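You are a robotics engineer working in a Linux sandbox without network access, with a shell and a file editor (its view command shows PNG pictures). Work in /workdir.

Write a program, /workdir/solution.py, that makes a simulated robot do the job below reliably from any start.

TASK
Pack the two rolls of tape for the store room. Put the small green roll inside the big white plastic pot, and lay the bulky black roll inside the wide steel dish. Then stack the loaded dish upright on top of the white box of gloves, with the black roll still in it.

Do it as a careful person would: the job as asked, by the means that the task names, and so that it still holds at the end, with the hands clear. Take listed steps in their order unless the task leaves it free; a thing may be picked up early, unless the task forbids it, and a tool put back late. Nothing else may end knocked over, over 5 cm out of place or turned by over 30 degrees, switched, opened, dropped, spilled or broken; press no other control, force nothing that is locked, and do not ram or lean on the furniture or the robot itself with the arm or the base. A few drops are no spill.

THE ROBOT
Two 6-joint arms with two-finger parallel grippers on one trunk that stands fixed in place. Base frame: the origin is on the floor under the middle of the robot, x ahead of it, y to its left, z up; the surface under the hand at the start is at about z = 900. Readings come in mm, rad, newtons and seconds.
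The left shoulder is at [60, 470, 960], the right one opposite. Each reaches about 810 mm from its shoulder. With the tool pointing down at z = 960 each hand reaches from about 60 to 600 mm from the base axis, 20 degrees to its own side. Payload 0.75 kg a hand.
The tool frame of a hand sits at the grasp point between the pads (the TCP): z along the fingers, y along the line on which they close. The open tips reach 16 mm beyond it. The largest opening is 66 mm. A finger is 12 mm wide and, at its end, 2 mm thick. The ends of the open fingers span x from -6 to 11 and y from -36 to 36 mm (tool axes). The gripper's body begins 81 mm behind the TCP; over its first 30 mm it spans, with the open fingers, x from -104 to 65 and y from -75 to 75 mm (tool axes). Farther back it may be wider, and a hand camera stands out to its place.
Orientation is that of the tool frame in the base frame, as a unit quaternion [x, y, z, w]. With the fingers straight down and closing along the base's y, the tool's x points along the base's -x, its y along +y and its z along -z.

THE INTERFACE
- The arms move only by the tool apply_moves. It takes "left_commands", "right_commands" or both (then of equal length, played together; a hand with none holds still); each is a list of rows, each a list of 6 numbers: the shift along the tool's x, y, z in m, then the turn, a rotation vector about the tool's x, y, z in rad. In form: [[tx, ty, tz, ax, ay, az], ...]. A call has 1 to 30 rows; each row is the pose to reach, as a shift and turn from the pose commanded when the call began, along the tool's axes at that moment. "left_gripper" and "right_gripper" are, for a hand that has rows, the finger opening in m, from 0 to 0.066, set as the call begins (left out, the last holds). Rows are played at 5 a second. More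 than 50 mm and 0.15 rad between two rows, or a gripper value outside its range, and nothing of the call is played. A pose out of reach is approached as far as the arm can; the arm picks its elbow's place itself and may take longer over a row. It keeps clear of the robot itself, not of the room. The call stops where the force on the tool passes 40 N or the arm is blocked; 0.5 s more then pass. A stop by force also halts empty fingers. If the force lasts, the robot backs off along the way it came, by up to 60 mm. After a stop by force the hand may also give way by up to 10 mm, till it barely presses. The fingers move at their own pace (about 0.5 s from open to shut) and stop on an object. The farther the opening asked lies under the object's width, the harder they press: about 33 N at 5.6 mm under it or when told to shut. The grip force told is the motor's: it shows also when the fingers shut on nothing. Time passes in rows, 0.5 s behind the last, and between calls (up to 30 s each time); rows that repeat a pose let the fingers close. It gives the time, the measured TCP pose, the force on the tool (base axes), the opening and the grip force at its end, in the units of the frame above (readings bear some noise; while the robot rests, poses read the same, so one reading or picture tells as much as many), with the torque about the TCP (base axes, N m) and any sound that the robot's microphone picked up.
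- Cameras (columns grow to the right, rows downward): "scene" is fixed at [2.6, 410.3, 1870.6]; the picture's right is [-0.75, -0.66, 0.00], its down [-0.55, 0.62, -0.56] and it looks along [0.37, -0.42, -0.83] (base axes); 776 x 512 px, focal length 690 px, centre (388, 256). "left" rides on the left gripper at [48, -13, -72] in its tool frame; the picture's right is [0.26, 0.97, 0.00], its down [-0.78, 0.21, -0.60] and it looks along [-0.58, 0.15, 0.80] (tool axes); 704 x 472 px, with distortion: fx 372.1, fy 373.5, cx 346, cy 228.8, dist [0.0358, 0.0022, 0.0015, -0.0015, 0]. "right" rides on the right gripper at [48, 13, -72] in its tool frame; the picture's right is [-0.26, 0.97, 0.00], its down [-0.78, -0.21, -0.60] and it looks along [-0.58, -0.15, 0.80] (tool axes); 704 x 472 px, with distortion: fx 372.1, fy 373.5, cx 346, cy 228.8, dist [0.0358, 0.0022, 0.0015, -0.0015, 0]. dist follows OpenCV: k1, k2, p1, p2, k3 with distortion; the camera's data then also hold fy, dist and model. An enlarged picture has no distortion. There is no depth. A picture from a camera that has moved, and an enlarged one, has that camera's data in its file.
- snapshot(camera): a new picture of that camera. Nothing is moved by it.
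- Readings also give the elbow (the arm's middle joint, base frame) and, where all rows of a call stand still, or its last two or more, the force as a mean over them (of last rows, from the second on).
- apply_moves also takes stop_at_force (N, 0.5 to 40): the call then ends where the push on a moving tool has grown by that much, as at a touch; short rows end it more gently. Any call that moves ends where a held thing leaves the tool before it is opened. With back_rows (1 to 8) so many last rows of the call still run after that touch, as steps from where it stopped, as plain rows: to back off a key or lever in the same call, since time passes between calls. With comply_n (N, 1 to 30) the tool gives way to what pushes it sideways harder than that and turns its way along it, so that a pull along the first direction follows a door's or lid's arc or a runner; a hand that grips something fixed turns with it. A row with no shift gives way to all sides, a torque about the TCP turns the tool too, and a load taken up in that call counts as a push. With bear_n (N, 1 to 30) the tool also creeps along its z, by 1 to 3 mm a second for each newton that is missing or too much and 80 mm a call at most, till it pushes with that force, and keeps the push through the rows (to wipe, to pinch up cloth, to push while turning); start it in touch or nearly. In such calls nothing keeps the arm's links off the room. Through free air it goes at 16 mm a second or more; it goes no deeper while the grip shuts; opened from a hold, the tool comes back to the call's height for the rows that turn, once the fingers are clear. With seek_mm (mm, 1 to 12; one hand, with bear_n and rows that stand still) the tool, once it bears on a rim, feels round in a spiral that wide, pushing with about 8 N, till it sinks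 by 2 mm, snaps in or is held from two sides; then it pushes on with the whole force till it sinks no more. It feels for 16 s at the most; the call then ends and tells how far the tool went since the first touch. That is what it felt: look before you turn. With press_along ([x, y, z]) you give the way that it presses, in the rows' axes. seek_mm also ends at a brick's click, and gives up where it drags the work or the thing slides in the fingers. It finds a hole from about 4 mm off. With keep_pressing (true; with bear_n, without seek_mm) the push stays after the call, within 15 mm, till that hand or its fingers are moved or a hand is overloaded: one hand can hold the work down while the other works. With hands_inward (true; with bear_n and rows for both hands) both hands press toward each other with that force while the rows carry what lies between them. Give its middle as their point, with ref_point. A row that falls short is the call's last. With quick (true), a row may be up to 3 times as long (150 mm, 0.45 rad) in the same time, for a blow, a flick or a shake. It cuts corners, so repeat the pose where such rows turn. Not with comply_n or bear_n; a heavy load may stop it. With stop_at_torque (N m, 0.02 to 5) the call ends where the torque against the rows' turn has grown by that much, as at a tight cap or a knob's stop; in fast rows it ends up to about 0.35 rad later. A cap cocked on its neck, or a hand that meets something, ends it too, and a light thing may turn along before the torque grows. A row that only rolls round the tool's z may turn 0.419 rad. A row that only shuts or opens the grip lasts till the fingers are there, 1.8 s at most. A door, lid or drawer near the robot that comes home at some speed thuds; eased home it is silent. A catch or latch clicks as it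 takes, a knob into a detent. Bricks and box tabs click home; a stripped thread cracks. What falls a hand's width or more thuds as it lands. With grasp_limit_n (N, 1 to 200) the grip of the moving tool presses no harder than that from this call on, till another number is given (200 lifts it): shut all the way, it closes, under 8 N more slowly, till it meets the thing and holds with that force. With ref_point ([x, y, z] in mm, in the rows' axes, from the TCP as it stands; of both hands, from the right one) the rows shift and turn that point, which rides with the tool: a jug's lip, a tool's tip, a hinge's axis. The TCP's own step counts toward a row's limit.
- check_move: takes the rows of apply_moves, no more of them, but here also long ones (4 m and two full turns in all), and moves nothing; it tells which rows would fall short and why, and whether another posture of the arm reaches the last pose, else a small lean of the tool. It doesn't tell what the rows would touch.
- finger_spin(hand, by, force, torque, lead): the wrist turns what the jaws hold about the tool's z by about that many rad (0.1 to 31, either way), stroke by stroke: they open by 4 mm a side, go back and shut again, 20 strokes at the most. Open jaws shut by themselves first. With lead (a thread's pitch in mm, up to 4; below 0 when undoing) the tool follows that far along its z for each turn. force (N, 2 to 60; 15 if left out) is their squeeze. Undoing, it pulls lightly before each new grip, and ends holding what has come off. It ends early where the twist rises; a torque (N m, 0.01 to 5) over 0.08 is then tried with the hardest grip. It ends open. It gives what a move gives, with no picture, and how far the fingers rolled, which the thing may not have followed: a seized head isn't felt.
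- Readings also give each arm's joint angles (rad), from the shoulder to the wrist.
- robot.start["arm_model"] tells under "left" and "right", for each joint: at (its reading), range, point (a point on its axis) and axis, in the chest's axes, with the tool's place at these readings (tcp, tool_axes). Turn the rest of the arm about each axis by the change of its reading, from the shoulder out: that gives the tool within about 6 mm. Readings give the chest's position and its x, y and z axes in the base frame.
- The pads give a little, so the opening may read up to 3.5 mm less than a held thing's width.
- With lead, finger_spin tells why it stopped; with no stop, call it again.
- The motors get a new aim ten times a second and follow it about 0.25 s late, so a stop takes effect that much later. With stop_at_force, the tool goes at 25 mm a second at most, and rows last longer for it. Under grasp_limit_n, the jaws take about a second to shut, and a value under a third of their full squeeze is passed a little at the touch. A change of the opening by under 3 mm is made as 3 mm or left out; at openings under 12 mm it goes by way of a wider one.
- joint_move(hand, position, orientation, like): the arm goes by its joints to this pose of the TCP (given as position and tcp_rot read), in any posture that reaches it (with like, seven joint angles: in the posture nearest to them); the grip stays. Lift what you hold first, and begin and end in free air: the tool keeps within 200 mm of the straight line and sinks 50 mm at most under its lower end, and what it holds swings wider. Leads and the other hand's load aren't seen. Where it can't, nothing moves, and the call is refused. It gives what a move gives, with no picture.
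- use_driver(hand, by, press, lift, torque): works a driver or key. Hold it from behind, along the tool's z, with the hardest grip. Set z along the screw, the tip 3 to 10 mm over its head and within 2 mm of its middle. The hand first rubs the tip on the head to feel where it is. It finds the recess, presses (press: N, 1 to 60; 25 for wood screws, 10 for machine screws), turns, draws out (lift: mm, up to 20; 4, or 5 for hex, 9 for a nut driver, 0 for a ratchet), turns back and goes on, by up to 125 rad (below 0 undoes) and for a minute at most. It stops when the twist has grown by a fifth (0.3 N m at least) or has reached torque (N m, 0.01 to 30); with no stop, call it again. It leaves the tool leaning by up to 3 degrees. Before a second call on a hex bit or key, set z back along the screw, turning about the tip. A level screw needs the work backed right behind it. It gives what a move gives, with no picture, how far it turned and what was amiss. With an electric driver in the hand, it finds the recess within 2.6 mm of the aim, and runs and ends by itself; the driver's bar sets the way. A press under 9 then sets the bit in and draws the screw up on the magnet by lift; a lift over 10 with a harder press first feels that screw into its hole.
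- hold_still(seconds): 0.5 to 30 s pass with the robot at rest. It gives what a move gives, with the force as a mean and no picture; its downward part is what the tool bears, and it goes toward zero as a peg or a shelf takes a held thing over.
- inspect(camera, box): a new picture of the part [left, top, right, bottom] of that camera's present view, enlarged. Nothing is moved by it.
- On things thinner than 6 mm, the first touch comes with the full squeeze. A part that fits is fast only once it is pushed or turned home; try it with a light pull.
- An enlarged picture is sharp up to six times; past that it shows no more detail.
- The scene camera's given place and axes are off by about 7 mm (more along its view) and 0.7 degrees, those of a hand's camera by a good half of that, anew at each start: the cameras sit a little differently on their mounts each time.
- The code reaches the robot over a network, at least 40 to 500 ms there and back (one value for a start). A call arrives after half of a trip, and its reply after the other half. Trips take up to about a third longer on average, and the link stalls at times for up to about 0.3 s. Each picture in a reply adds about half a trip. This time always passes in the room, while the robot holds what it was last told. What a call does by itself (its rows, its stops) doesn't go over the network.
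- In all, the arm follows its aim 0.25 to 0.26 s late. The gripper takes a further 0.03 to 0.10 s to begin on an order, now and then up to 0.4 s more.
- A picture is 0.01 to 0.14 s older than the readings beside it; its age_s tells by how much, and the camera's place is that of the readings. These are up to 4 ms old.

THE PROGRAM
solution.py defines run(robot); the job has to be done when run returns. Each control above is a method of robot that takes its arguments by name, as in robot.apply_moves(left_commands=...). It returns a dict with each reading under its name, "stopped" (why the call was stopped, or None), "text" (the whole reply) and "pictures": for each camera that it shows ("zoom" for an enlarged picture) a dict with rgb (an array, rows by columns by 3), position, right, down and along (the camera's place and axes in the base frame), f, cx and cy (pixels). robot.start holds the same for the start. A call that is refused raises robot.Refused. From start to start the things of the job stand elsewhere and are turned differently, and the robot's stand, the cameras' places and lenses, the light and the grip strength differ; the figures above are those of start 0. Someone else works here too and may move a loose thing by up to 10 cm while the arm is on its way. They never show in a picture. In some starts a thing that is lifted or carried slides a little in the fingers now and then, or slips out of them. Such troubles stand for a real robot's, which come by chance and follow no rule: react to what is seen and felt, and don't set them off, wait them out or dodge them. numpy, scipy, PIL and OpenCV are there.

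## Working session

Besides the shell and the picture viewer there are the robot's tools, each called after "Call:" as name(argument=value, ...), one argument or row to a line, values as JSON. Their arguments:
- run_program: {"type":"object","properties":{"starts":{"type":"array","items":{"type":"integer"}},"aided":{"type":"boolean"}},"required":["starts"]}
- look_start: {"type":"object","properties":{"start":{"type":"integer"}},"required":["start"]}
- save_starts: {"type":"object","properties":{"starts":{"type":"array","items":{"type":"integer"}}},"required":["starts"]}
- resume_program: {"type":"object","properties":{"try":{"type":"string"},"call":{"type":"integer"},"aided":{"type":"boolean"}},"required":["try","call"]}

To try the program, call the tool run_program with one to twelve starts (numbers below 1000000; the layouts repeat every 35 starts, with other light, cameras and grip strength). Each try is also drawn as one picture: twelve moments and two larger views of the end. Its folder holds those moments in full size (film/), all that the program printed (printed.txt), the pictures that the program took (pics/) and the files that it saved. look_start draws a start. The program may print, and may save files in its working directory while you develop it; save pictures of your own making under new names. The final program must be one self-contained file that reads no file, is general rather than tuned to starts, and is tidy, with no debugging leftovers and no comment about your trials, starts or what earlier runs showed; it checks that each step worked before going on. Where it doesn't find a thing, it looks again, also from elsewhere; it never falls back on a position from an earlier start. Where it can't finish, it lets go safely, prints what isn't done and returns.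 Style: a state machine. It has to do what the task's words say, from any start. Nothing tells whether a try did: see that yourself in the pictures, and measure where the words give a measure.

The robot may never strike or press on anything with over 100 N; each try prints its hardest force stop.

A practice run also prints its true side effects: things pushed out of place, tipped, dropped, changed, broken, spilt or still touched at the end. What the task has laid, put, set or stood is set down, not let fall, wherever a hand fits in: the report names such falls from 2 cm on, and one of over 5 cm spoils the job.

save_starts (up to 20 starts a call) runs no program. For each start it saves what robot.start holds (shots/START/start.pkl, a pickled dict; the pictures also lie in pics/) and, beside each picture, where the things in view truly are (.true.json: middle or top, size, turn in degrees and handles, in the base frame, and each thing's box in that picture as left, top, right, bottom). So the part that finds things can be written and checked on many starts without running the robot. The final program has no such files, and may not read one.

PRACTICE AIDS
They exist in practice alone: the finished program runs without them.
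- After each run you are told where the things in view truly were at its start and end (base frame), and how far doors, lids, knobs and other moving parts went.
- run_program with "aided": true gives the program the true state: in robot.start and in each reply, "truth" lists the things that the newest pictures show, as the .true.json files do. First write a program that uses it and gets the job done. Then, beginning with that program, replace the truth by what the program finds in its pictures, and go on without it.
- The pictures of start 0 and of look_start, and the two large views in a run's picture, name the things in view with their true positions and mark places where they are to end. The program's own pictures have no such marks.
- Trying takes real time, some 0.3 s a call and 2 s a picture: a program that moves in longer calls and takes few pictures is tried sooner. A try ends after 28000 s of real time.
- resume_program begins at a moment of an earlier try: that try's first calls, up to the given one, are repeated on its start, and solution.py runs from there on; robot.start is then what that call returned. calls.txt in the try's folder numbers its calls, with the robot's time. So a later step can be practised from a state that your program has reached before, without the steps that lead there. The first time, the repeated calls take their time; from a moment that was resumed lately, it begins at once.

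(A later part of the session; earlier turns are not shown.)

```bash
cd /workdir; cat src/f_job.py
```

```text
# ----------------------------------------------------------------------------- state machine

class State(Enum):
    SURVEY = auto()
    SEARCH = auto()
    PREVIEW = auto()
    PICK = auto()
    CARRY = auto()
    AIM = auto()
    SET_DOWN = auto()
    CHECK = auto()
    RECOVER = auto()
    PUT_BACK = auto()
    ABANDON = auto()
    FINISH = auto()
    END = auto()


LOOKOUTS = [(220, 330), (220, 150), (330, 150), (330, 330), (440, 330), (440, 150)]
TRIES_FOR_AN_ERRAND = 8


class Job:
    """Works through the errands in their order.  Each state's method returns the next state."""

    def __init__(self, robot):
        self.link = Link(robot)
        self.arms = [Arm(self.link, name) for name in ("left", "right")]
        self.bench = Bench(self.link, self.arms)
        self.errands = [GreenIntoPot(), BlackIntoDish(), DishOntoBox()]
        self.pot_aside = PotAside()
        self.done = set()
        self.setbacks = {errand: 0 for errand in (*self.errands, self.pot_aside)}
        self.errand, self.arm = self.errands[0], self.arms[0]
        self.stance = self.load = self.origin = self.doubted = None

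    def run(self):
        state = State.SURVEY
        while state is not State.END:
            try:
                state = getattr(self, state.name.lower())()
            except Trouble as trouble:
                print(f"While {self.errand.words}: {trouble}.")
                self.setbacks[self.errand] += 1
                if self.setbacks[self.errand] < TRIES_FOR_AN_ERRAND + 4:
                    state = State.RECOVER
                else:
                    state = State.END if state in (State.ABANDON, State.FINISH) else State.ABANDON
        missing = [errand.words for errand in self.errands if errand not in self.done]
        print("Not done: " + "; ".join(missing) + "." if missing else "All done.")

    @property
    def planner(self):
        return Planner(self.bench, self.arm)

    # The states.

    def survey(self):
        """Clear the scene camera's view, see where everything is, and take up the first errand left."""
        _, black, dish = self.errands
        if not self.bench.first_seen:
            self.bench.refresh(self.loose_things())
        self.park()
        self.bench.refresh(self.loose_things())
        self.bench.map_clutter()
        if not self.bench.dish_loaded:
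            self.done -= {black, dish}
            self.bench.packed = False
        left = [e for e in self.errands if e not in self.done and self.setbacks[e] < TRIES_FOR_AN_ERRAND]
        if not left or (left[0] is dish and black not in self.done):
            return State.END
        self.errand = left[0]
        if not {self.errand.thing, self.errand.target} <= set(self.bench.places):
            return State.SEARCH
        self.arm = min(self.arms, key=lambda arm: Planner(self.bench, arm).picking(self.errand)[0])
        return State.CHECK if self.errand.seems_done(self.bench) else State.PREVIEW

    def search(self):
        """Look with the hands for what the scene camera has not found."""
        errand, places = self.errand, self.bench.places
        self.setbacks[errand] += 1
        arms = sorted(self.arms, key=lambda arm: apart(arm.shoulder, places[errand.target].foot)
                      if errand.target in places else 0)
        self.arm = arms[0]
        if errand.target is POT and POT in places and self.see_green_in_pot():
            self.done.add(errand)
            return State.SURVEY
        for self.arm in arms:
            for x, y in LOOKOUTS:
                self.arm.travel(self.arm.within_reach(Pose(np.array([x, y * self.arm.side, CRUISE_Z + 110]), DOWN)))
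                self.discover([shape for shape in (errand.thing, errand.target) if shape not in places])
                if {errand.thing, errand.target} <= set(places):
                    return State.SURVEY
            self.park()
        self.setbacks[errand] += 1
        raise Trouble("a thing is nowhere to be seen")

    def preview(self):
        """Measure a landmark with the empty hand, and bring the scene camera into line with that hand."""
        errand = self.errand
        _, picking, leaving = self.planner.picking(errand)
        for shape, stance in ((errand.thing, picking), (errand.target, leaving)):
            if shape is errand.landmark or (shape is errand.target and not self.scene_vouches_for(shape)):
                self.bench.pair(shape, self.look_at(shape, errand.grip.rotation(stance)))
        return State.CHECK if errand.seems_done(self.bench) else State.PICK

    def pick(self):
        """Look from afar and from close by, pinch the thing's wall, and lift it a little."""
        arm, errand, grip = self.arm, self.errand, self.errand.grip
        _, self.stance, _ = self.planner.picking(errand)
        place = self.look_at(errand.thing, grip.rotation(self.stance))
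        self.bench.refresh([shape for shape in self.loose_things() if shape not in errand.carried])
        self.require(errand.target)
        cost, self.stance, _ = self.planner.picking(errand)
        if cost > CRAMPED and self.can_make_room():
            self.errand = self.pot_aside
            return State.PICK
        if cost > IMPOSSIBLE:
            raise Trouble(f"the {errand.thing.name} is out of reach")
        self.bench.failed_grasps.append(grip.pose(place, self.stance))
        arm.travel(grip.pose(place, self.stance, grip.depth + 30))
        place = self.measure(errand.thing, 14)
        if place is None:
            raise Trouble(f"the {errand.thing.name} is no longer under the hand")

        entry = grip.pose(place, self.stance, grip.depth + 14)
        arm.move(entry, step=6.0, gap=grip.entry_gap)
        arm.settle(entry)
        place = place.moved(self.last_look(errand.carried[-1]))
        *way_in, pinch = (grip.pose(place, self.stance, off) for off in (grip.depth + 3, grip.depth - 6, 7, 0))
        if not arm.feel_way([*way_in, pinch], grip.back(self.stance)):
            arm.settle(pinch)
        elif arm.pose.position[2] > pinch.position[2] + 8:
            raise Trouble(f"a finger has met the top of the {errand.thing.name}")
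        arm.set_gap(0.0)
        if not grip.holds(arm.gap):
            raise Trouble(f"the fingers have not closed on the wall of the {errand.thing.name}")

        self.origin, self.bench.failed_grasps = place, []
        self.stance = replace(self.stance, held=pinch.place_in_tool(place))
        errand.picked_at(self.bench, place)
        self.load = np.vstack([pinch.to_tool(self.bench.places[s].to_base(s.hull)) for s in errand.carried])
        self.bench.forget(*errand.carried)
        for _ in range(3):
            if arm.pose.position[2] < pinch.position[2] + 18:
                arm.move(pinch.moved(38 * UP), step=6.0)
        self.require_hold()
        return State.PUT_BACK if errand is self.pot_aside else State.CARRY

    def carry(self):
        """Bring the load to the target, so far aside that the hand's camera can see past it."""
        errand = self.errand
        self.see_hold()
        self.watch_with_load(self.loose_things())
        cost, self.stance = self.planner.placing(errand, self.stance, self.load)
        if cost > IMPOSSIBLE:
            raise Trouble(f"the {errand.target.name} is out of reach")
        self.step_aside(0.33)
        return State.AIM

    def aim(self):
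        """Make sure that the target has stayed in its place, and line the load up with it.

        If neither camera sees it, the load is put back for a clear look, but only once for the same place.
        """
        errand, places = self.errand, self.bench.places
        before = places[errand.target]
        self.see_hold()
        seen = self.see_target()
        if not seen:
            self.step_aside(0.6)
            seen = self.see_target()
        if not seen and not (self.doubted and apart(self.doubted.foot, before.foot) < 20):
            self.doubted = before
            raise Trouble(f"the {errand.target.name} is not seen under the hand")
        if apart(before.foot, places[errand.target].foot) > 20:
            self.setbacks[errand] += 1
            return State.CARRY if self.setbacks[errand] < TRIES_FOR_AN_ERRAND else State.RECOVER
        hover = errand.pose(self.arm, places[errand.target], self.stance, errand.hover)
        self.convey(hover)
        self.arm.settle(hover)
        return State.SET_DOWN

    def set_down(self):
        """Lower the load till it is borne, let go, and draw the fingers out."""
        arm, errand, target = self.arm, self.errand, self.bench.places[self.errand.target]
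        over, final = (errand.pose(arm, target, self.stance, height) for height in (errand.hover, 0))
        descent = [errand.pose(arm, target, self.stance, height) for height in errand.descent]
        touched = arm.feel_way(descent, UP, errand.weight)
        self.require_hold()
        left = arm.pose.position[2] - final.position[2]
        if not (errand.arrived(touched, left) or (touched and self.see_roll_seated())):
            arm.move(over, step=8.0, lean=errand.may_lean)
            arm.settle(over)
            raise Trouble(f"the {errand.thing.name} has not come to rest at the height expected")
        self.let_go(errand.way_out(arm, target, self.stance))
        errand.delivered(self.bench)
        return State.CHECK

    def check(self):
        """See with the hand's camera that the thing lies where it belongs."""
        errand = self.errand
        if self.see_green_in_pot() if errand.target is POT else self.see_dish_in_order() or self.see_dish_in_order():
            self.done.add(errand)
            self.bench.packed = self.errands[1] in self.done
            return State.FINISH if len(self.done) == len(self.errands) else State.SURVEY
        if errand.seems_done(self.bench):
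            self.setbacks[errand] += 1
            return State.PICK if self.setbacks[errand] < TRIES_FOR_AN_ERRAND else State.SURVEY
        raise Trouble(f"the {errand.thing.name} is not where it belongs")

    def recover(self):
        """After a trouble, set down what the hand still holds, or free the empty hand, and begin anew."""
        arm, grip = self.arm, self.errand.grip
        self.link.call("hold_still", seconds=1.5)
        if self.load is not None and grip.holds(arm.gap):
            return State.PUT_BACK
        if self.load is not None and self.errand.thing is DISH:
            self.errand.left_at(self.bench, self.bench.below(arm.pose.to_base(self.stance.held.foot)))
        self.load = None
        if self.stance and arm.pose.position[2] < CRUISE_Z - 20:
            arm.set_gap(max(arm.gap + 6, grip.release_gap))
            arm.move(arm.pose.moved(40 * grip.back(self.stance)), step=8.0, lean=True)
        return State.SURVEY

    def put_back(self):
        """Return the load to a free spot at or near the place where it was picked."""
        arm, errand, grip = self.arm, self.errand, self.errand.grip
        spot, self.stance = self.planner.free_spot(errand, self.origin, self.stance, self.load)
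        self.convey(grip.pose(spot.moved(45 * UP), self.stance))
        arm.feel_way([grip.pose(spot.moved(h * UP), self.stance) for h in range(30, -19, -4)], UP, errand.weight)
        self.let_go([arm.pose.moved(grip.back(self.stance) * (grip.depth + 30))])
        errand.left_at(self.bench, spot)
        return State.SURVEY

    def abandon(self):
        """Out of tries, lower what the hand holds till it is borne, and let go."""
        if self.load is not None:
            here = self.arm.pose
            drop = here.to_base(self.load)[:, 2].min() - BENCH_Z
            with suppress(Trouble):
                self.arm.feel_way([here.moved(-h * UP) for h in np.arange(5, drop + 15, 5)], UP, self.errand.weight)
            self.let_go([self.arm.pose.moved(50 * UP)])
        return State.FINISH

    def finish(self):
        self.park()
        return State.END

    # Moving.

    def park(self):
        for arm in self.arms:
            pose = Planner(self.bench, arm).parking()
            if np.linalg.norm(arm.pose.position - pose.position) > 30:
                arm.travel(pose)

    def convey(self, goal):
        waypoints = self.planner.route(self.errand, goal, self.load)
        self.arm.move(*waypoints, step=self.errand.speed, turn_step=5.0, lean=self.errand.may_lean)
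        self.require_hold()

    def step_aside(self, share):
        """Take the load to where the hand's camera sees a share of the target."""
        self.convey(self.planner.glance(self.errand, self.stance, self.load, self.view_past_load(), share))

    def let_go(self, way_out):
        self.arm.set_gap(max(self.errand.grip.release_gap, self.arm.gap + 6))
        self.load = None
        self.arm.move(*way_out, step=8.0)

    # Checking.

    def require(self, *shapes):
        for shape in shapes:
            if shape not in self.bench.places:
                raise Trouble(f"the {shape.name} is no longer where it was")

    def require_hold(self):
        if not self.errand.grip.holds(self.arm.gap):
            raise Trouble(f"the {self.errand.thing.name} has slipped from the fingers")

    def can_make_room(self):
        aside = self.pot_aside
        return self.errand is not aside and self.setbacks[aside] < 3 and aside.may_free(self.bench, self.errand.thing)

    # Looking.

    def loose_things(self):
        """What the scene camera can be expected to see."""
        hidden = list(self.errand.carried) if self.load is not None else []
        hidden += [GREEN] if self.errands[0] in self.done else []
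        return [shape for shape in (BLACK, DISH, BOX, POT, GREEN) if shape not in hidden]

    def scene_vouches_for(self, shape):
        return self.bench.paired and shape in self.bench.refresh([shape])

    def look_at(self, shape, like):
        """Measure a thing from above; where that fails, from another side and over a wider span."""
        self.require(shape)
        place = None
        for pose, span in zip(self.planner.viewpoints(shape, like), (50, 110, 110)):
            self.arm.travel(pose)
            place = self.measure(shape, span) or place
            if place and self.arm.camera.measured:
                break
        if place is None:
            self.bench.doubt(shape)
            raise Trouble(f"the {self.arm.name} hand does not see the {shape.name} where it was")
        if not len(self.bench.glass):
            self.bench.map_glass(self.arm.view())
        return place

    def measure(self, shape, span):
        """Fit a thing in a picture of the empty hand, and level the arm by it; gives None if it is not there.

        A loaded dish is found by way of its roll.
        """
        arm, places = self.arm, self.bench.places
        view = arm.view()
        first = BLACK if shape is DISH and self.bench.dish_loaded else shape
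        fits = {first: self.spot(view, first, places[first], span)}
        if fits[first] is None:
            return None
        if first is not shape:
            fits[DISH] = self.dish_round(view, fits[BLACK], span)
            if fits[DISH] is None:
                return None
        clear = fits[first].quality > 0.65 and fits[first].seen > 0.4
        if clear and fits[first].tilt < (4.5 if arm.levelled and first is not shape else 9.0):
            turn = arm.level_by(fits[first].up)
            fits = {s: fit.swung(turn, arm.pose.position) for s, fit in fits.items()}
        places.update(fits)
        return places[shape]

    def last_look(self, shape):
        """From just over a thing, how far it lies from its noted place."""
        place, view = self.bench.places[shape], self.arm.view()
        view = view.without(self.bench.in_front_of(shape, place, view.origin), 2)
        fit = refine(view, BLACK_FACE if shape is BLACK else shape, place, 5.0, 0.7)
        if fit.seen > 0.15 and (fit.outline < 0.4 or apart(fit.foot, place.foot) > 7):
            raise Trouble(f"the {shape.name} has moved under the hand")
        return (fit.at(shape.height) - place.at(shape.height)) * (fit.outline > 0.85 and fit.seen > 0.3)

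    def spot(self, view, shape, near, span):
        """A good fit of a thing near a place, or None.  The plain dish is the easiest to mistake."""
        view = view.without(self.bench.in_front_of(shape, near, view.origin), 2)
        place = self.arm.find(view, self.bench.looks_of(shape), near, span)
        least = 0.64 if shape is DISH else 0.5
        return place if place and place.quality > least and place.seen * place.quality > 0.13 else None

    def dish_round(self, view, roll, span):
        """The dish in which a roll has just been seen."""
        places, view = self.bench.places, view.without([roll.to_base(BLACK.hull)], 2)
        offset = (places[DISH].foot - places[BLACK].foot) * (1, 1, 0) if span < 20 else np.zeros(3)
        near = replace(roll, foot=roll.at(-DISH.floor) + offset)
        fit = locate(view, DISH, near, 4 if span < 20 else 8, 1.0, 0.5)
        if fit and fit.quality > 0.6 and fit.seen > 0.15:
            return fit
        return near if span < 20 else self.spot(view, DISH, replace(near, up=UP), 30)

    def best_on_bench(self, view, shape, candidates):
        """The best clear fit of a thing near one of some candidates, upright on the bench and in reach, or None."""
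        fits = filter(None, (self.spot(view, shape, candidate, 30) for candidate in candidates))
        fits = [fit.swung(turn_onto(fit.up, UP), self.arm.pose.position) for fit in fits if fit.tilt < 9]
        fits = [fit for fit in fits if fit.quality > 0.63 and fit.foot[0] < 700 and abs(fit.foot[2] - BENCH_Z) < 22]
        return max(fits, key=lambda fit: fit.quality, default=None)

    def discover(self, shapes):
        """Look for things in the hand's present view, and make sure of each find from close above it."""
        view, places = self.arm.view(), self.bench.places
        hints = {shape: self.best_on_bench(view, shape, survey(view, shape)) for shape in shapes}
        for shape in filter(hints.get, shapes):
            places[shape] = hints[shape]
            for pose in self.planner.viewpoints(shape, DOWN)[:1]:
                self.arm.travel(pose)
                fit = self.best_on_bench(self.arm.view(), shape, [hints[shape]])
                if fit and fit.seen > 0.6:
                    places[shape] = fit
                    self.bench.found_by_hand.add(shape)
            if shape not in self.bench.found_by_hand:
                self.bench.forget(shape)

    def see_hold(self):
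        """The black roll may turn or slide in the fingers, so see how it sits there now."""
        if self.errand.thing is not BLACK:
            return
        pose, view = self.arm.pose, self.arm.view()
        before, hinge = pose.place_in_base(self.stance.held), pose.rotation.apply([0.0, 1.0, 0.0])
        guesses = [before.swung(Rot.from_rotvec(turn * hinge, degrees=True), pose.position).moved(-sag * before.up)
                   for turn in (0, -8, 8, -16, 16, -24, 24) for sag in (0, 7)]
        fit = max((refine(view, BLACK_FACE, guess, 8.0, 10.0) for guess in guesses), key=lambda fit: fit.outline)
        changed = angle_between(fit.up, before.up) > 4 or np.linalg.norm(fit.foot - before.foot) > 4
        if changed and fit.outline > 0.85:
            self.stance = replace(self.stance, held=pose.place_in_tool(fit))
            self.load = pose.to_tool(fit.to_base(BLACK.hull))

    def view_past_load(self):
        pieces = [self.arm.pose.to_base(self.load)]
        if self.errand.thing is BLACK:
            pieces = map(self.arm.pose.place_in_base(self.stance.held).to_base, BLACK.sectors)
        view = self.arm.view().without(pieces, 4)
        view.credit_for_hidden = 0.9
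        return view

    def see_target(self):
        """Tells whether the loaded hand, or else the scene camera, sees the target.

        The pot shows well enough past the load to improve the aim.
        """
        shape, places = self.errand.target, self.bench.places
        aim = places[shape]
        fit = locate(self.view_past_load(), shape, aim, 28, 4.0, 1.0, aim.turn + np.array(shape.turn_play))
        off = apart(fit.foot, aim.foot) if fit and fit.seen > 0.1 else np.inf
        if off < self.errand.leeway and fit.quality > (0.38 if off < 15 else 0.53):
            if shape is POT:
                places[shape] = aim.moved((fit.at(POT.height) - aim.foot) * (1, 1, 0))
            return True
        return shape in self.watch_with_load([shape])

    def see_green_in_pot(self):
        pot = self.bench.places[POT]
        floor = pot.to_base(np.vstack([ring(radius, POT.floor + GREEN.height) for radius in range(10, 50, 5)]))
        for pose in self.planner.viewpoints(POT, self.arm.pose.rotation)[:3]:
            self.arm.travel(pose)
            view = self.arm.view()
            pixels = view.project(floor)
            if ((view.sample(view.tones["green"], pixels) > 0.12) & view.sees(pixels)).mean() > 0.06:
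                return True
        return False

    def see_dish_in_order(self):
        self.look_at(DISH, self.arm.pose.rotation)
        return self.errand.is_done(self.bench)

    def see_roll_seated(self):
        """Tells whether the hand sees the black roll flat and at its final height, though the load has slid."""
        errand = self.errand
        if BLACK not in errand.carried:
            return False
        height = self.bench.places[errand.target].foot[2] + errand.rest + DISH.floor * (errand.thing is DISH)
        middle = self.arm.pose.to_base(self.load).mean(axis=0)
        fit = locate(self.arm.view(), BLACK_FACE, Place(np.append(middle[:2], height), UP), 16, 8.0, 4.0)
        return bool(fit and fit.quality > 0.55 and fit.seen > 0.15 and fit.tilt < 7 and fit.foot[2] < height + 10)

    def watch_with_load(self, shapes):
        """Refresh the places with the scene camera; gives the things seen."""
        target, places = self.errand.target, self.bench.places
        before = places[target]
        seen = self.bench.refresh(shapes, [self.arm.pose.to_base(self.load)])
        self.require(target)
        if places[target] is not before and places[target].seen < 0.6:
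            raise Trouble(f"the {target.name} has been moved and is half hidden")
        return seen


def run(robot):
    Job(robot).run()
```

```bash
cd /workdir; cat src/c_arm.py; cat dev/trace.py
```

```text
# -------------------------------------------------------------------------------------- arms

DOWN = Rot.from_quat([0.0, 1.0, 0.0, 0.0])
CRUISE_Z = BENCH_Z + 190
FRICTION = 6.0
ROWS_IN_A_CALL = 24
TIP = np.array([3.4, 0.0, 16.0])
RAIL = np.array([(x, y, -73) for x in (-20, 20) for y in (-75, -38, 0, 38, 75)], float)
CAMERA_BLOCK = np.array([(x, y, -71) for x in (42, 63) for y in (-28, 28)], float)
HOUSING = np.array([(x, y, z) for x in (-104, -62) for y in (-24, 24) for z in (-94, -135)], float)
BODY = np.vstack([RAIL, CAMERA_BLOCK, HOUSING, ring(50, -130)[::3], ring(50, -200)[::3]])


def hand_points(gap):
    """Points on the outside of the hand, in the tool frame."""
    levels = [(3, 3, 16), (8, 13, -8), (15, 23, -30), (22, 28, -50)]
    return np.vstack([BODY, [finger_point(side, gap, s * x, y, z)
                             for x, y, z in levels for side in (-1, 1) for s in (-1, 1)]])


def rod(a, b, radius):
    ball = radius * unit(np.array([p for p in product((-1.0, 0.0, 1.0), repeat=3) if any(p)]))
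    return np.vstack([a + ball, b + ball])


@dataclass(frozen=True)
class Pose:
    position: np.ndarray
    rotation: Rot

    def moved(self, shift):
        return Pose(self.position + shift, self.rotation)

    def raised_to(self, height):
        return self.moved(UP * max(height - self.position[2], 0))

    def turn_to(self, other):
        return np.degrees((other.rotation * self.rotation.inv()).magnitude())

    def steps_to(self, other, count):
        turn = (other.rotation * self.rotation.inv()).as_rotvec()
        return [Pose(self.position + t * (other.position - self.position), Rot.from_rotvec(t * turn) * self.rotation)
                for t in np.linspace(0, 1, count + 1)[1:]]

    def to_base(self, points):
        return self.rotation.apply(points) + self.position

    def to_tool(self, points):
        return self.rotation.inv().apply(points - self.position)

    def place_in_tool(self, place):
        return Place(self.to_tool(place.foot), self.rotation.inv().apply(place.up))

    def place_in_base(self, place):
        return Place(self.to_base(place.foot), self.rotation.apply(place.up))


class Link:
    """The robot's controls together with its newest readings."""

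    def __init__(self, robot):
        self.robot = robot
        self.readings = robot.start

    def call(self, control, **arguments):
        try:
            reply = getattr(self.robot, control)(**arguments)
        except self.robot.Refused as refusal:
            raise Trouble(f"{control} was refused: {refusal}") from refusal
        if "left_position" in reply:
            self.readings = reply
        return reply


class Arm:
    """One arm.  Its poses are the readings, corrected by the skew that its camera has measured."""

    def __init__(self, link, name):
        self.link, self.name = link, name
        self.side = 1 if name == "left" else -1
        start = link.robot.start
        model = start["arm_model"][name]
        shoulder, elbow, wrist = (np.array(model["point"][k]) for k in (1, 3, 5))
        self.shoulder = shoulder + start["chest position"]
        self.upper, self.fore = np.linalg.norm(elbow - shoulder), np.linalg.norm(wrist - elbow)
        self.hand = np.linalg.norm(model["tcp"] - wrist)
        self.camera = HandCamera(self.side)
        self.camera.calibrate(start["pictures"][name])
        self.skew, self.levelled = Rot.identity(), False
        self.aim = self._read_rotation()

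    def _read(self, what):
        return np.array(self.link.readings[f"{self.name}_{what}"], float)

    def _read_rotation(self):
        return Rot.from_quat(self._read("tcp_rot"))

    @property
    def pose(self):
        return Pose(self._read("position"), self.skew * self._read_rotation())

    @property
    def gap(self):
        return float(self._read("finger_gap"))

    def view(self):
        picture = self.link.call("snapshot", camera=self.name)["pictures"][self.name]
        return self.camera.view(picture, self.pose.position, self.pose.rotation, self.gap)

    def find(self, view, shape, near, span):
        """The best fit of a thing in a view of the hand's camera, whose tilt and height are not quite known."""
        here, fits = self.pose.position, []
        tilts = [Rot.from_rotvec((3 if self.levelled else 4.5) * s, degrees=True) for s in SPOKES[::12]]

        def merit(fit):
            upright = fit.swung(turn_onto(fit.up, UP), here)
            return fit.quality - 0.01 * np.clip(abs(upright.foot[2] - near.foot[2]) - 3, 0, 15)

        for rise, tilt in product((0, -8, 8), [Rot.identity(), *tilts]):
            guess = near.moved(rise * UP).swung(tilt, here)
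            fit = locate(view, shape, guess, span, 12.0, 5.0, near.turn + np.array(shape.turn_play))
            if fit:
                fits += [fit, refine(view, shape, refine(view, shape, fit, 12.0, 5.0, reach=10.0), 12.0, 5.0)]
                if max(map(merit, fits)) > 0.85:
                    break
        return max(fits, key=merit, default=None)

    def level_by(self, up):
        """Correct the skew by a direction just seen that is known to be upward; gives the correction."""
        turn = turn_onto(up, UP)
        self.skew, self.levelled = turn * self.skew, True
        return turn

    def posture(self, pose):
        """Shoulder-to-wrist distance, bend of the wrist, roll of the hand, elbow and wrist for a pose."""
        _, across, axis = (self.skew.as_matrix().T @ pose.rotation.as_matrix()).T
        wrist = pose.position - self.hand * axis
        distance = np.linalg.norm(wrist - self.shoulder)
        line = (wrist - self.shoulder) / distance
        run = min((distance ** 2 + self.upper ** 2 - self.fore ** 2) / (2 * distance), self.upper)
        elbow = self.shoulder + run * line + np.sqrt(self.upper ** 2 - run ** 2) * unit(UP - line[2] * line)
        hinge = unit(np.cross(wrist - elbow, axis))
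        roll = np.degrees(np.arctan2(np.cross(hinge, across) @ axis, hinge @ across))
        return distance, angle_between(wrist - elbow, axis), roll, elbow, wrist

    def roll(self, pose):
        return self.posture(pose)[2]

    def solids(self, pose):
        """Convex pieces that cover the arm in a pose."""
        *_, elbow, wrist = self.posture(pose)
        return [rod(self.shoulder, elbow, 50), rod(elbow, wrist, 55), rod(wrist, pose.to_base(-110 * UP), 50),
                pose.to_base(np.vstack([HOUSING, RAIL - 25 * UP, RAIL])),
                pose.to_base(np.vstack([CAMERA_BLOCK, CAMERA_BLOCK - 35 * UP])),
                pose.to_base(np.vstack(finger_solids(self.gap)))]

    def slack(self, pose, most_roll=168.0):
        """How far a pose lies inside the arm's limits: 25 is ample, and below 0 it is outside.

        The elbow has to stay well bent, since friction reads as a great force along a stretched arm.
        """
        distance, bend, roll, _, _ = self.posture(pose)
        return min(0.35 * (self.upper + self.fore - 10 - distance), distance - 170,
                   3 * (123 - bend), 3 * (bend - 15), 3 * (most_roll - abs(roll)))

    def leaned(self, rotation, towards, degrees):
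        """A rotation of the hand, with the fingers tipped away from the shoulder and towards a point."""
        return Rot.from_rotvec(unit(np.cross(towards - self.shoulder, UP)) * degrees, degrees=True) * rotation

    def within_reach(self, pose):
        """The pose, with the hand leaning as far as it takes to reach it."""
        best, most = pose, -np.inf
        for lean in range(0, 61, 3):
            trial = Pose(pose.position, self.leaned(pose.rotation, pose.position, lean))
            slack = self.slack(trial, most_roll=np.inf)
            if slack > most:
                best, most = trial, slack
            if most > 20:
                break
        return best

    def between(self, a, b, count, lean):
        """Poses from a to b on a straight line, with the hand rolling the way that its joint allows.

        A hand that may lean keeps the direction of its lean as it rolls.  Any other turns about the
        vertical, so that its load stays level.
        """
        tips, turns = [], []
        for pose in (a, b):
            tip = turn_onto(-UP, pose.rotation.apply(UP))
            turn = bearing((tip.inv() * pose.rotation).apply([-1.0, 0, 0]))
            natural = bearing(pose.position - self.shoulder) - self.roll(pose)
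            turns.append(natural + (turn - natural + 180) % 360 - 180)
            tips.append((tip if lean else yaw(-turn) * tip * yaw(turn)).as_rotvec())
        poses = []
        for t in np.linspace(0, 1, count + 1)[1:]:
            tip, turn = Rot.from_rotvec((1 - t) * tips[0] + t * tips[1]), yaw((1 - t) * turns[0] + t * turns[1])
            poses.append(Pose((1 - t) * a.position + t * b.position, (tip * turn if lean else turn * tip) * DOWN))
        return poses

    def line(self, a, b, step, turn_step, lean):
        """Poses from a to b, no more than a step and a turn apart."""
        turn = sum(p.turn_to(q) for p, q in pairwise([a] + self.between(a, b, 4, lean)))
        count = 1 + int(max(np.linalg.norm(b.position - a.position) / step, turn / turn_step))
        poses = self.between(a, b, count, lean)
        if lean:
            poses = [self.within_reach(p) for p in poses[:-1]] + [b]
        return [pose for p, q in pairwise([a] + poses) for pose in p.steps_to(q, 1 + int(p.turn_to(q) / turn_step))]

    def play(self, poses, gap=None):
        """Send poses as rows, each as a change from the pose now read, which makes up for the soft joints."""
        here = self.pose
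        for first in range(0, len(poses), ROWS_IN_A_CALL):
            chunk = poses[first:first + ROWS_IN_A_CALL]
            turns = [self.skew.inv() * p.rotation * here.rotation.inv() * self.skew for p in chunk]
            rows = [[*(self.aim.inv().apply(p.position - here.position) / 1000),
                     *self.aim.inv().apply(turn.as_rotvec())] for p, turn in zip(chunk, turns)]
            arguments = {f"{self.name}_commands": [[float(v) for v in row] for row in rows]}
            if gap is not None:
                arguments[f"{self.name}_gripper"] = min(gap, OPEN) / 1000
            stopped = self.link.call("apply_moves", **arguments)["stopped"]
            self.aim, here = turns[-1] * self.aim, chunk[-1]
            if stopped or (self.aim * self._read_rotation().inv()).magnitude() > np.radians(5):
                self.aim = self._read_rotation()
            if stopped:
                raise Trouble(f"the {self.name} arm was stopped: {stopped}")

    def move(self, *targets, step=30.0, turn_step=7.0, gap=None, lean=False):
        poses = [self.pose]
        for target in targets:
            poses += self.line(poses[-1], target, step, turn_step, lean)
        self.play(poses[1:] + poses[-1:], gap)

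    def travel(self, goal):
        """Take the empty hand to a pose, above all that stands on the bench and round the shoulder, and open it."""
        if self.pose.position[2] < CRUISE_Z - 20:
            self.move(self.within_reach(self.pose.raised_to(CRUISE_Z)), step=18.0, lean=True)
        waypoints = [self.within_reach(goal.raised_to(CRUISE_Z))]
        swings = [bearing(pose.position - self.shoulder) for pose in (self.pose, goal)]
        if np.ptp(swings) > 80:
            middle = self.between(self.pose, waypoints[0], 2, lean=True)[0]
            wide = self.shoulder + 280 * heading(np.mean(swings))
            waypoints.insert(0, middle.moved((wide - middle.position) * (1, 1, 0)))
        self.move(*waypoints, step=35.0, gap=OPEN, lean=True)
        if goal.position[2] < CRUISE_Z:
            self.move(goal, step=15.0, lean=True)

    def settle(self, target):
        for _ in range(4):
            if np.linalg.norm(self.pose.position - target.position) < 1.5:
                break
            self.move(target, step=4.0, turn_step=2.0)

    def feel_way(self, poses, back, weight=0.0):
        """Go through poses that lead against the direction back; tells whether a touch has ended that.

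        Friction shows as force too and may stall the hand for a moment.  So a touch is a push far
        beyond the usual one, or a lesser push that holds the hand back twice over.
        """
        pushes = [FRICTION - weight]
        for pose in poses:
            usual = max(np.median(pushes), pushes[0])
            for _ in range(2):
                self.move(pose, step=5.0, turn_step=2.0)
                push, lag = self._read("ft_force") @ back, (self.pose.position - pose.position) @ back
                if push > usual + 10:
                    return True
                if push < usual + 3 or lag < 1.5:
                    break
            else:
                return True
            pushes.append(push)
        return False

    def set_gap(self, gap):
        self.play([self.pose] * 6, gap)


# ---- development tracing
import sys as _sys
np.set_printoptions(suppress=True,precision=1,linewidth=200)
_NAMES={'beaker':'beaker','green roll':'insulating tape','pot':'waste water pot','black roll':'duct tape','dish':'steel parts dish','box of gloves':'box of nitrile gloves'}
_S={'n':0,'truth':{}}
def _fmt(p): return 'None' if not p else '%s tilt%.1f q%.2f o%.2f s%.2f'%(p.foot,p.tilt,p.quality,p.outline,p.seen)
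def _wrap(cls,name,before=None,after=None):
    f=getattr(cls,name)
    def g(self,*a,**k):
        if before: before(self,*a,**k)
        r=f(self,*a,**k)
        if after: after(self,r,*a,**k)
        return r
    setattr(cls,name,g)
def _call(self,r,control,**k):
    _S['n']+=1
    for t in r.get('truth',[]) or []: _S['truth'][t['name']]=t
    for h in ('left','right'):
        if h+'_commands' in k:
            e=np.degrees(r[h+'_joint angles'][3]); f=np.linalg.norm(r[h+'_ft_force']); _S.setdefault(h,[]).append((e,f))
            if e<45 or f>32: print('   [%d] elbow %.0f F %.0f'%(_S['n'],e,f))
    if r.get('stopped'): print('   STOP',r['stopped'])
    for l in r['text'].splitlines():
        if 'sound' in l.lower() or 'thud' in l.lower(): print('   SOUND',l[:150])
_wrap(Link,'call',after=_call)
def _tr(shape):
    t=_S['truth'].get(_NAMES[shape.name])
    return '' if not t else ' TRUE %s z%s t%s'%(t['centre'][:2],t['foot_top_z'][0],t['tilt'])
for _st in State:
    if _st is not State.END:
        _wrap(Job,_st.name.lower(),before=lambda s,_st=_st:print('[%d] t%.0f %s %s %s'%(_S['n'],s.link.readings['t'],_st.name,s.errand.thing.name,s.arm.name),replace(s.stance,held=None) if _st.name in('CARRY','SET_DOWN') else ''))
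Stance.__repr__=lambda s:'Stance(azimuth=%d, side=%d, pitch=%d)'%(s.azimuth,s.side,s.pitch)
_wrap(Arm,'find',after=lambda s,r,v,sh,near,span:print('   [%d] hand'%_S['n'],sh.name,_fmt(r),'near',near.foot,_tr(sh)))
_wrap(Bench,'_note',before=lambda s,sh,f:print('   scene',sh.name,_fmt(f),_tr(sh)) if (sh not in s.in_scene or apart(f.foot,s.in_scene[sh].foot)>6) else None)
_wrap(Bench,'_search',after=lambda s,r,robot,sh,known:print('   [%d] search'%_S['n'],sh.name,'none') if r is None else None)
_wrap(Bench,'map_glass',after=lambda s,r,v:print('   glass',s.glass,_S['truth'].get('beaker',{}).get('centre')))
_wrap(Planner,'picking',after=lambda s,r,e:print('   plan %.0f'%r[0],r[1]) if _sys._getframe(2).f_code.co_name=='pick' else None)
_wrap(Bench,'pair',after=lambda s,r,sh,p:print('   shift',s.shift))
_ofit=Bench._fit
def _fit(self,view,robot,shape,near,span):
    r=_ofit(self,view,robot,shape,near,span)
    if view is not self.scene and (not r or r.quality<.72): print('   [%d] zoom'%_S['n'],shape.name,_fmt(r))
    return r
Bench._fit=_fit
_oloc=locate
def locate(view,shape,near,span,*a):
    r=_oloc(view,shape,near,span,*a)
    if 0:
        import pickle; pickle.dump(dict(rgb=view.rgb.astype(np.uint8),usable=view.usable.astype(bool),origin=view.origin,axes=view.axes,focal=view.focal,centre=view.centre,dist=view.dist,white=view.white,name=shape.name,foot=near.foot,turn=near.turn),open('confirm%d.pkl'%_S['n'],'wb'))
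    if shape is not BEAKER and a[:2] in ((4.0,1.0),(1.0,0.5),(8.0,4.0)): print('   [%d] confirm'%_S['n'],shape.name,_fmt(r),'aim',near.foot,span,_tr(shape))
    return r
_ofeel=Arm.feel_way
def _feel(self,poses,back,limit=0.0):
    log=[];mv=self.move;last=[0]
    def m(p,**k):
        last[0]=p;mv(p,**k);log.append('%.0f:%.1f/%.0f'%(p.position[2],(self.pose.position-p.position)@back,self._read('ft_force')@back))
        if limit>4 and 'truth' in self.link.robot.start:
            self.link.call('snapshot',camera='scene'); t=_S['truth'][_NAMES['dish']]; log[-1]+='(%d,t%d)'%(t['centre'][2]-21,t['tilt'])
    self.move=m
    try: r=_ofeel(self,poses,back,limit)
    finally: del self.move
    print('   feel',r,' '.join(log),'xy',(self.pose.position-last[0].position)[:2]);return r
Arm.feel_way=_feel
_wrap(Arm,'set_gap',after=lambda s,r,g:print('   gap %.1f grip %.0f'%(s.gap,s._read('grip_force')),s.pose.position))
def _hold(self):
    if 'truth' in self.link.robot.start: self.link.call('snapshot',camera='scene')
    print('   hold gap %.1f'%self.arm.gap,self.arm.pose.position,_tr(self.errand.thing),_tr(self.errand.target))
_wrap(Job,'require_hold',before=_hold)
_oref=refine
def refine(view,shape,start,h,t,*a,**k):
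    r=_oref(view,shape,start,h,t,*a,**k)
    if (h,t)==(8.0,10.0): _S.setdefault('hf',[]).append(r)
    if _sys._getframe(1).f_code.co_name=='last_look': print('   [%d] last'%_S['n'],shape.name,_fmt(r),'d',r.foot-start.foot)
    return r
_wrap(Planner,'glance',after=lambda s,r,e,st,l,v,sh:print('   glance',r.position-e.pose(s.arm,s.bench.places[e.target],st,e.hover).position))
_osh=Job.see_hold
def _sh(self):
    b=self.arm.pose.place_in_base(self.stance.held); o=self.stance.held; _S['hf']=[]; _osh(self)
    if _S['hf']:
        f=max(_S['hf'],key=lambda f:f.outline)
        print('   [%d] held'%_S['n'],_fmt(f),'turn %.1f'%angle_between(f.up,b.up),'d',f.foot-b.foot,'USED' if o is not self.stance.held else '',_tr(BLACK))
Job.see_hold=_sh
_wrap(Job,'set_down',before=lambda s:print('   tip %.1f %.1f'%tuple(s.errand._tip(s.arm,s.bench.places[DISH],s.stance,h) for h in (66,0))) if s.errand.thing is BLACK else None)
_orun=run
def run(robot):
    import io,contextlib
    buf=io.StringIO()
    try:
        with contextlib.redirect_stdout(buf): _orun(robot)
    finally:
        for h in ('left','right'):
            if h in _S:
                a=np.array(_S[h]); buf.write('  %s: min elbow %.0f maxF %.0f F*sin p90 %.1f max %.1f\n'%(h,a[:,0].min(),a[:,1].max(),*np.percentile(a[:,1]*np.sin(np.radians(a[:,0]/2)),[90,100])))
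        open('trace.txt','w').write(buf.getvalue())
        print('\n'.join(l for l in buf.getvalue().splitlines() if l[:1] not in ' ['))
```

```bash
cd /workdir; cat > dev/dishgaps.py <<'E'
import glob,re,sys
rows=[]
for f in sorted(glob.glob('runs/0[2-5]*_start*/trace.txt')):
    if int(f.split('/')[1][:3])<28: continue
    L=open(f).read().splitlines(); cur=None; on=False
    for l in L:
        m=re.match(r'\[\d+\] t\d+ (\w+) (.*) (left|right)',l)
        if m:
            on=m.group(2)=='dish'
            if m.group(1)=='PICK' and on: cur=None
            if m.group(1)=='CARRY' and on and cur is not None: cur['st']=l.split('Stance')[-1]
            continue
        if not on: continue
        m=re.match(r'   gap ([\d.-]+) grip (\d+) (.*)',l)
        if m and float(m.group(1))<9 and int(m.group(2))>8:
            cur=dict(f=f.split('/')[1],g=int(m.group(2)),gaps=[float(m.group(1))],z=m.group(3),st=''); rows.append(cur)
        m=re.match(r'   hold gap ([\d.-]+)',l)
        if m and cur is not None: cur['gaps'].append(float(m.group(1)))
        if 'STOP' in l and cur is not None: cur['gaps'].append('STOP:'+l[8:60])
rows.sort(key=lambda r:r['g'])
for r in rows: print(r['f'],r['g'],r['gaps'],r['st'].replace('azimuth=','').replace('side=','').replace('pitch=',''))
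E
python dev/dishgaps.py | cut -c1-190
```

```text
035_start4215 20 [4.8, 5.7, 5.7, 6.0, 4.5] (180, -1, -36)
053_start20087 20 [2.8, 4.1, 4.2, 4.2, 2.8] (195, 1, -46)
044_start3 21 [4.6, 4.6, 4.6, 4.6, 4.0] (120, -1, 0)
044_start3 21 [4.3, 5.0, 5.0, 5.0, 4.0] (180, 1, 12)
051_start20027 21 [0.0, 0.0] 
052_start20010 21 [3.0, 4.1, 4.1, 4.1, 2.6] (150, 1, 12)
052_start20042 21 [4.3, 5.4, 5.4, 5.7, 4.1] (210, -1, -46)
028_start4204 22 [3.1, 3.5, 3.5, 3.5, 2.7] (255, 1, 12)
030_start12 22 [4.4, 6.5, 'STOP:stopped in row 6 (right hand): the held thing left t'] (195, 1, -46)
030_start12 22 [2.5, 4.0, 4.0, 4.0, 2.5] (195, 1, -46)
035_start4212 22 [3.8, 4.2, 'STOP:stopped in row 4 (left hand): the held thing left th'] (165, -1, -36)
035_start4212 22 [2.4, 3.8, 'STOP:stopped in row 4 (left hand): the held thing left th'] (165, -1, -36)
035_start4212 22 [2.4, 3.8, 3.8, 3.8, 2.4] (165, -1, -36)
036_start4233 22 [2.8, 3.4, 3.4, 3.4, 2.5] (195, -1, -36)
047_start20050 22 [2.7, 2.7, 2.7, 2.7, 2.7] (165, -1, 0)
054_start7011 22 [3.1, 3.8, 'STOP:stopped in row 10 (left hand): the held thing left t'] (210, -1, -12)
054_start7013 22 [2.7, 2.7, 2.7, 3.6, 2.4] (210, -1, 24)
055_start7011 22 [2.7, 2.9, 3.8, 3.8, 2.5] (120, -1, 12)
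028_start4229 23 [5.1, 5.5, 'STOP:stopped in row 5 (right hand): the held thing left t'] (195, -1, 24)
028_start4229 23 [3.4, 3.9, 4.3, 4.3, 2.3] (210, -1, 36)
036_start4234 23 [3.6, 4.2, 4.7, 4.7, 3.1] (150, -1, 12)
052_start20019 23 [4.4, 4.9, 5.2, 5.2, 5.2, 4.2] (150, -1, 12)
053_start20071 23 [5.3, 6.1, 6.1, 6.1, 4.9] (120, -1, 36)
054_start7011 23 [2.9, 2.9, 'STOP:stopped in row 24 (left hand): the held thing left t'] (120, -1, 12)
028_start4214 24 [2.6, 3.5, 4.9, 4.9, 2.6] (135, -1, 0)
051_start20015 24 [0.0, 0.0] 
054_start7000 24 [4.1, 4.0, 4.1, 4.1, 3.7] (165, -1, 0)
036_start7008 25 [4.8, 5.4, 5.4, 5.6, 4.6] (120, -1, 36)
048_start20063 25 [2.7, 3.0, 3.0, 3.0, 2.7] (135, -1, 36)
035_start4210 26 [2.6, 2.6, 2.6, 2.6, 2.6] (210, -1, 24)
035_start4213 26 [2.6, 2.6, 2.6, 2.6, 2.6] (210, -1, 24)
035_start4219 26 [2.7, 2.7, 2.7, 2.7, 2.7] (210, -1, 24)
043_start16 26 [5.4, 5.8, 5.8, 5.8, 5.0, 5.8] (120, -1, 36)
043_start16 26 [3.6, 4.0, 4.0, 4.0, 3.2] (120, -1, 36)
046_start20027 26 [3.9, 4.1, 4.2, 4.2, 3.6] (120, -1, 12)
046_start20037 26 [2.6, 2.6, 2.6, 2.6, 2.6] (75, -1, 24)
047_start20027 26 [3.2, 3.7, 3.7, 3.7, 2.6] (120, -1, 12)
047_start20102 26 [6.1, 6.5, 6.6, 6.6, 4.9] (195, 1, -46)
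050_start20027 26 [3.7, 4.1, 4.1, 4.1, 3.2] (120, -1, 12)
051_start20011 26 [0.0, 0.0] 
051_start20027 26 [3.6, 3.7] 
051_start20027 26 [3.4, 3.7, 3.7, 3.7, 2.6] (120, -1, 12)
053_start20027 26 [3.2, 3.7, 3.7, 3.7, 2.6] (120, -1, 12)
053_start20077 26 [3.8, 4.7, 4.8, 4.8, 3.7] (210, -1, -46)
053_start20114 26 [3.1, 3.4, 3.6, 3.6, 2.9] (180, 1, 36)
054_start7010 26 [3.2, 3.0, 3.0, 3.2, 2.7] (210, -1, 24)
054_start7012 26 [2.4, 2.9, 3.7, 3.8, 2.4] (165, -1, -36)
052_start20006 27 [5.1, 4.8, 4.8, 4.8, 4.4] (165, -1, -36)
035_start4205 28 [3.0, 3.0, 2.7, 2.7, 2.4] (210, -1, 24)
044_start20 28 [3.0, 3.4, 3.4, 3.4, 3.0] (180, -1, -12)
028_start4211 29 [2.9, 2.9, 2.6, 2.6, 2.3] (120, -1, 12)
030_start63 29 [3.7, 4.1, 3.7, 3.7, 3.0] (180, -1, -36)
044_start20 29 [2.7, 3.4, 4.2, 3.8, 2.3] (165, -1, -12)
053_start20086 29 [2.8, 3.2, 3.2, 3.2, 2.4] (165, -1, 0)
035_start4209 30 [2.3, 2.5, 2.5, 2.5, 2.3] (180, -1, -36)
054_start7001 30 [3.4, 3.6, 4.2, 4.0, 2.3] (135, 1, 0)
035_start4201 31 [3.1, 2.8, 2.8, 3.4, 2.4] (135, 1, 0)
054_start7004 31 [3.1, 4.8, 4.4, 4.4, 2.4] (255, 1, 12)
035_start4216 32 [5.3, 5.3, 4.6, 3.9, 3.2] (120, -1, 36)
036_start4221 32 [5.1, 4.8, 4.8, 4.8, 4.4] (165, -1, -36)
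043_start4223 32 [2.9, 2.6, 2.6, 2.6, 2.6, 2.4] (195, -1, 24)
046_start20034 32 [2.6, 2.6, 2.6, 2.6, 2.6] (120, -1, 0)
047_start20049 32 [3.1, 3.4, 3.4, 3.4, 2.9] (195, -1, -36)
047_start20089 32 [2.3, 2.5, 2.8, 2.8, 2.3] (150, -1, 0)
048_start20054 32 [4.2, 4.2, 4.2, 4.2, 4.0] (150, -1, 12)
052_start20023 32 [2.3, 2.7, 'STOP:stopped in row 5 (left hand): the held thing left th'] (150, -1, -12)
052_start20048 32 [3.1, 3.5, 3.5, 3.5, 2.8] (180, -1, -36)
053_start20113 32 [4.4, 4.4, 4.4, 4.4, 4.4] (195, -1, 24)
054_start7017 32 [2.7, 2.7, 2.4, 2.4, 2.4] (75, -1, 24)
028_start4202 33 [2.5, 2.5, 2.5, 3.4, 2.3] (135, -1, 0)
028_start4203 33 [2.4, 2.4, 2.7, 2.7, 2.4] (120, -1, 0)
028_start4206 33 [2.5, 2.8, 2.8, 2.8, 2.5] (135, 1, -24)
028_start4207 33 [2.4, 2.5, 2.5, 2.5, 2.4] (180, -1, -24)
028_start4208 33 [2.2, 2.2, 2.6, 2.6, 2.2] (30, 1, -36)
028_start4226 33 [4.3, 4.3, 4.3, 4.3, 3.6] (255, -1, -24)
028_start4227 33 [4.6, 5.2, 5.1, 5.1, 4.0] (270, 1, 24)
028_start4230 33 [2.4, 2.5, 2.5, 3.4, 2.4] (165, -1, 0)
030_start34 33 [2.5, 2.5, 2.5, 2.5, 2.5] (150, -1, 12)
030_start4208 33 [2.6, 2.6, 'STOP:stopped in row 4 (left hand): the held thing left th'] (30, 1, -36)
030_start4208 33 [2.2, 2.2, 2.6, 'STOP:stopped in row 5 (left hand): the force on the tool ', 3.0] (30, 1, -36)
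030_start4208 33 [5.5, 6.3, 6.3, 6.3, 4.8] (255, -1, -46)
030_start4230 33 [3.1, 3.1, 3.1, 3.1, 3.1] (165, -1, 0)
030_start58 33 [4.3, 4.3, 4.4, 4.4, 4.1] (195, -1, 24)
035_start4200 33 [3.8, 3.8, 3.8, 3.8, 3.8] (165, -1, 0)
035_start4217 33 [2.5, 2.5, 2.5, 2.5, 2.5] (75, -1, 24)
035_start4218 33 [2.5, 2.5, 2.5, 2.8, 2.5] (195, 1, -46)
036_start4220 33 [3.3, 3.3, 2.6, 2.6, 2.3] (150, -1, -12)
036_start4222 33 [4.2, 3.8, 3.8, 3.8, 3.8] (135, -1, 12)
036_start4223 33 [4.4, 4.6, 4.6, 4.6, 3.7] (195, -1, 24)
036_start4224 33 [3.0, 3.5, 'STOP:stopped in row 5 (left hand): the held thing left th'] (180, 1, 36)
036_start4224 33 [2.5, 2.5, 2.5, 2.5, 2.5] (180, 1, 36)
036_start4225 33 [2.7, 3.1, 2.7, 2.7, 2.4] (150, 1, 12)
036_start4228 33 [2.8, 2.8, 2.8, 2.8, 2.5] (180, -1, -36)
036_start4231 33 [3.7, 3.7, 3.3, 3.3, 3.1] (150, -1, 0)
036_start4232 33 [2.4, 2.7, 3.0, 3.0, 2.4] (195, 1, -46)
043_start10 33 [3.5, 3.5, 3.5, 3.5, 3.0, 2.8] (210, -1, 24)
043_start10 33 [4.8, 4.5, 4.8, 4.8, 3.8] (210, -1, 24)
043_start19 33 [2.4, 2.5, 2.5, 2.5, 2.4, 2.6] (210, -1, 24)
043_start19 33 [4.1, 4.3, 4.4, 4.6, 3.8] (255, 1, 24)
043_start26 33 [4.7, 4.6, 4.7, 4.7, 4.5, 4.7] (255, 1, 36)
043_start26 33 [2.8, 2.9, 3.0, 3.0, 2.6] (255, 1, 36)
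043_start4223 33 [4.0, 4.2, 4.2, 4.2, 3.5, 4.2] (195, -1, 24)
043_start8 33 [3.4, 3.8, 3.8, 3.8, 3.4, 3.8] (120, -1, 36)
043_start8 33 [4.1, 4.1, 4.1, 4.3, 3.4] (135, -1, 36)
044_start26 33 [4.3, 4.1, 4.3, 4.3, 4.0] (255, -1, -24)
044_start26 33 [2.6, 2.8, 2.8, 2.9, 2.5] (195, 1, -36)
044_start32 33 [2.9, 3.0, 'STOP:stopped in row 5 (right hand): the held thing left t'] (195, 1, -46)
044_start32 33 [4.6, 4.6, 4.4, 4.4, 3.0] (195, 1, -46)
044_start32 33 [4.6, 4.9, 'STOP:stopped in row 7 (right hand): the force on the tool', 4.9, 'STOP:stopped in row 3 (right hand): the force on the tool', 5.1, 'STOP:stopped in row 3 (right ha
044_start8 33 [4.9, 5.0, 5.0, 5.0, 4.7] (120, -1, 36)
044_start8 33 [3.2, 3.4, 3.6, 3.6, 2.9] (195, -1, -46)
046_start20018 33 [2.3, 2.7, 2.7, 2.7, 2.3] (195, -1, -36)
046_start20022 33 [2.9, 3.0, 3.0, 3.0, 2.8] (120, 1, 0)
047_start20015 33 [3.4, 3.4, 3.4, 3.4, 3.4] (165, -1, 0)
047_start20046 33 [5.3, 5.6, 5.8, 5.8, 4.8] (255, 1, 36)
047_start20062 33 [2.6, 2.6, 2.6, 2.6, 2.3] (120, -1, 12)
047_start20080 33 [3.9, 3.9, 3.9, 3.9, 3.9] (135, 1, 0)
047_start20116 33 [3.0, 3.4, 3.4, 3.4, 2.7] (195, -1, 36)
048_start20011 33 [4.8, 4.9, 3.6, 3.5, 2.8] (255, 1, 36)
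048_start32 33 [2.5, 2.7, 'STOP:stopped in row 6 (right hand): the held thing left t'] (195, 1, -46)
048_start32 33 [4.2, 4.4, 4.0, 'STOP:stopped in row 5 (right hand): the force on the tool', 3.4] (195, 1, -46)
048_start32 33 [2.5, 2.5, 2.5, 2.5, 2.3] (195, 1, -46)
049_start20011 33 [2.4, 2.5, 2.5, 2.5, 2.4] (195, -1, 24)
049_start20015 33 [3.4, 3.4, 3.2, 3.2, 2.2] (165, -1, 0)
050_start20011 33 [2.4, 2.5, 2.5, 2.5, 2.5] (195, -1, 24)
050_start20011 33 [4.1, 4.6, 4.6, 4.2, 3.5] (255, 1, 36)
051_start20011 33 [2.5, 2.5] 
051_start20011 33 [2.5, 2.5, 'STOP:stopped in row 6 (right hand): the held thing left t'] (195, -1, 24)
051_start20011 33 [5.3, 5.0, 5.0, 5.0, 4.9] (255, 1, 36)
051_start20015 33 [3.4, 3.4] 
051_start20015 33 [2.4, 2.6, 'STOP:stopped in row 6 (left hand): the held thing left th'] (165, -1, 0)
051_start20015 33 [2.9, 3.2, 3.4, 3.4, 2.9] (165, -1, 12)
052_start20026 33 [3.0, 3.0, 2.4, 2.4, 2.4] (150, -1, -12)
052_start20029 33 [3.1, 3.4, 3.4, 3.4, 3.1] (180, -1, -36)
052_start20060 33 [2.8, 2.8, 2.8, 2.8, 2.5] (210, -1, 24)
052_start20069 33 [2.8, 2.8, 2.8, 2.8, 2.4] (135, -1, 0)
053_start20023 33 [2.7, 3.0, 3.0, 3.0, 2.7] (120, -1, 0)
053_start20085 33 [4.0, 3.6, 4.0, 3.6, 3.6] (165, -1, 0)
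054_start7002 33 [2.5, 2.5, 2.5, 2.5, 2.5] (120, 1, 0)
054_start7015 33 [5.2, 5.2, 5.2, 5.2, 4.4] (180, -1, -36)
054_start7018 33 [2.3, 2.5, 2.5, 2.5, 2.3] (150, -1, -46)
054_start8758 33 [4.9, 5.0, 5.2, 5.2, 4.6] (120, -1, 36)
052_start20023 34 [2.3, 2.7, 2.7, 2.7, 2.3] (120, -1, 0)
053_start20081 34 [4.2, 4.3, 4.4, 4.4, 3.8] (255, -1, -24)
```

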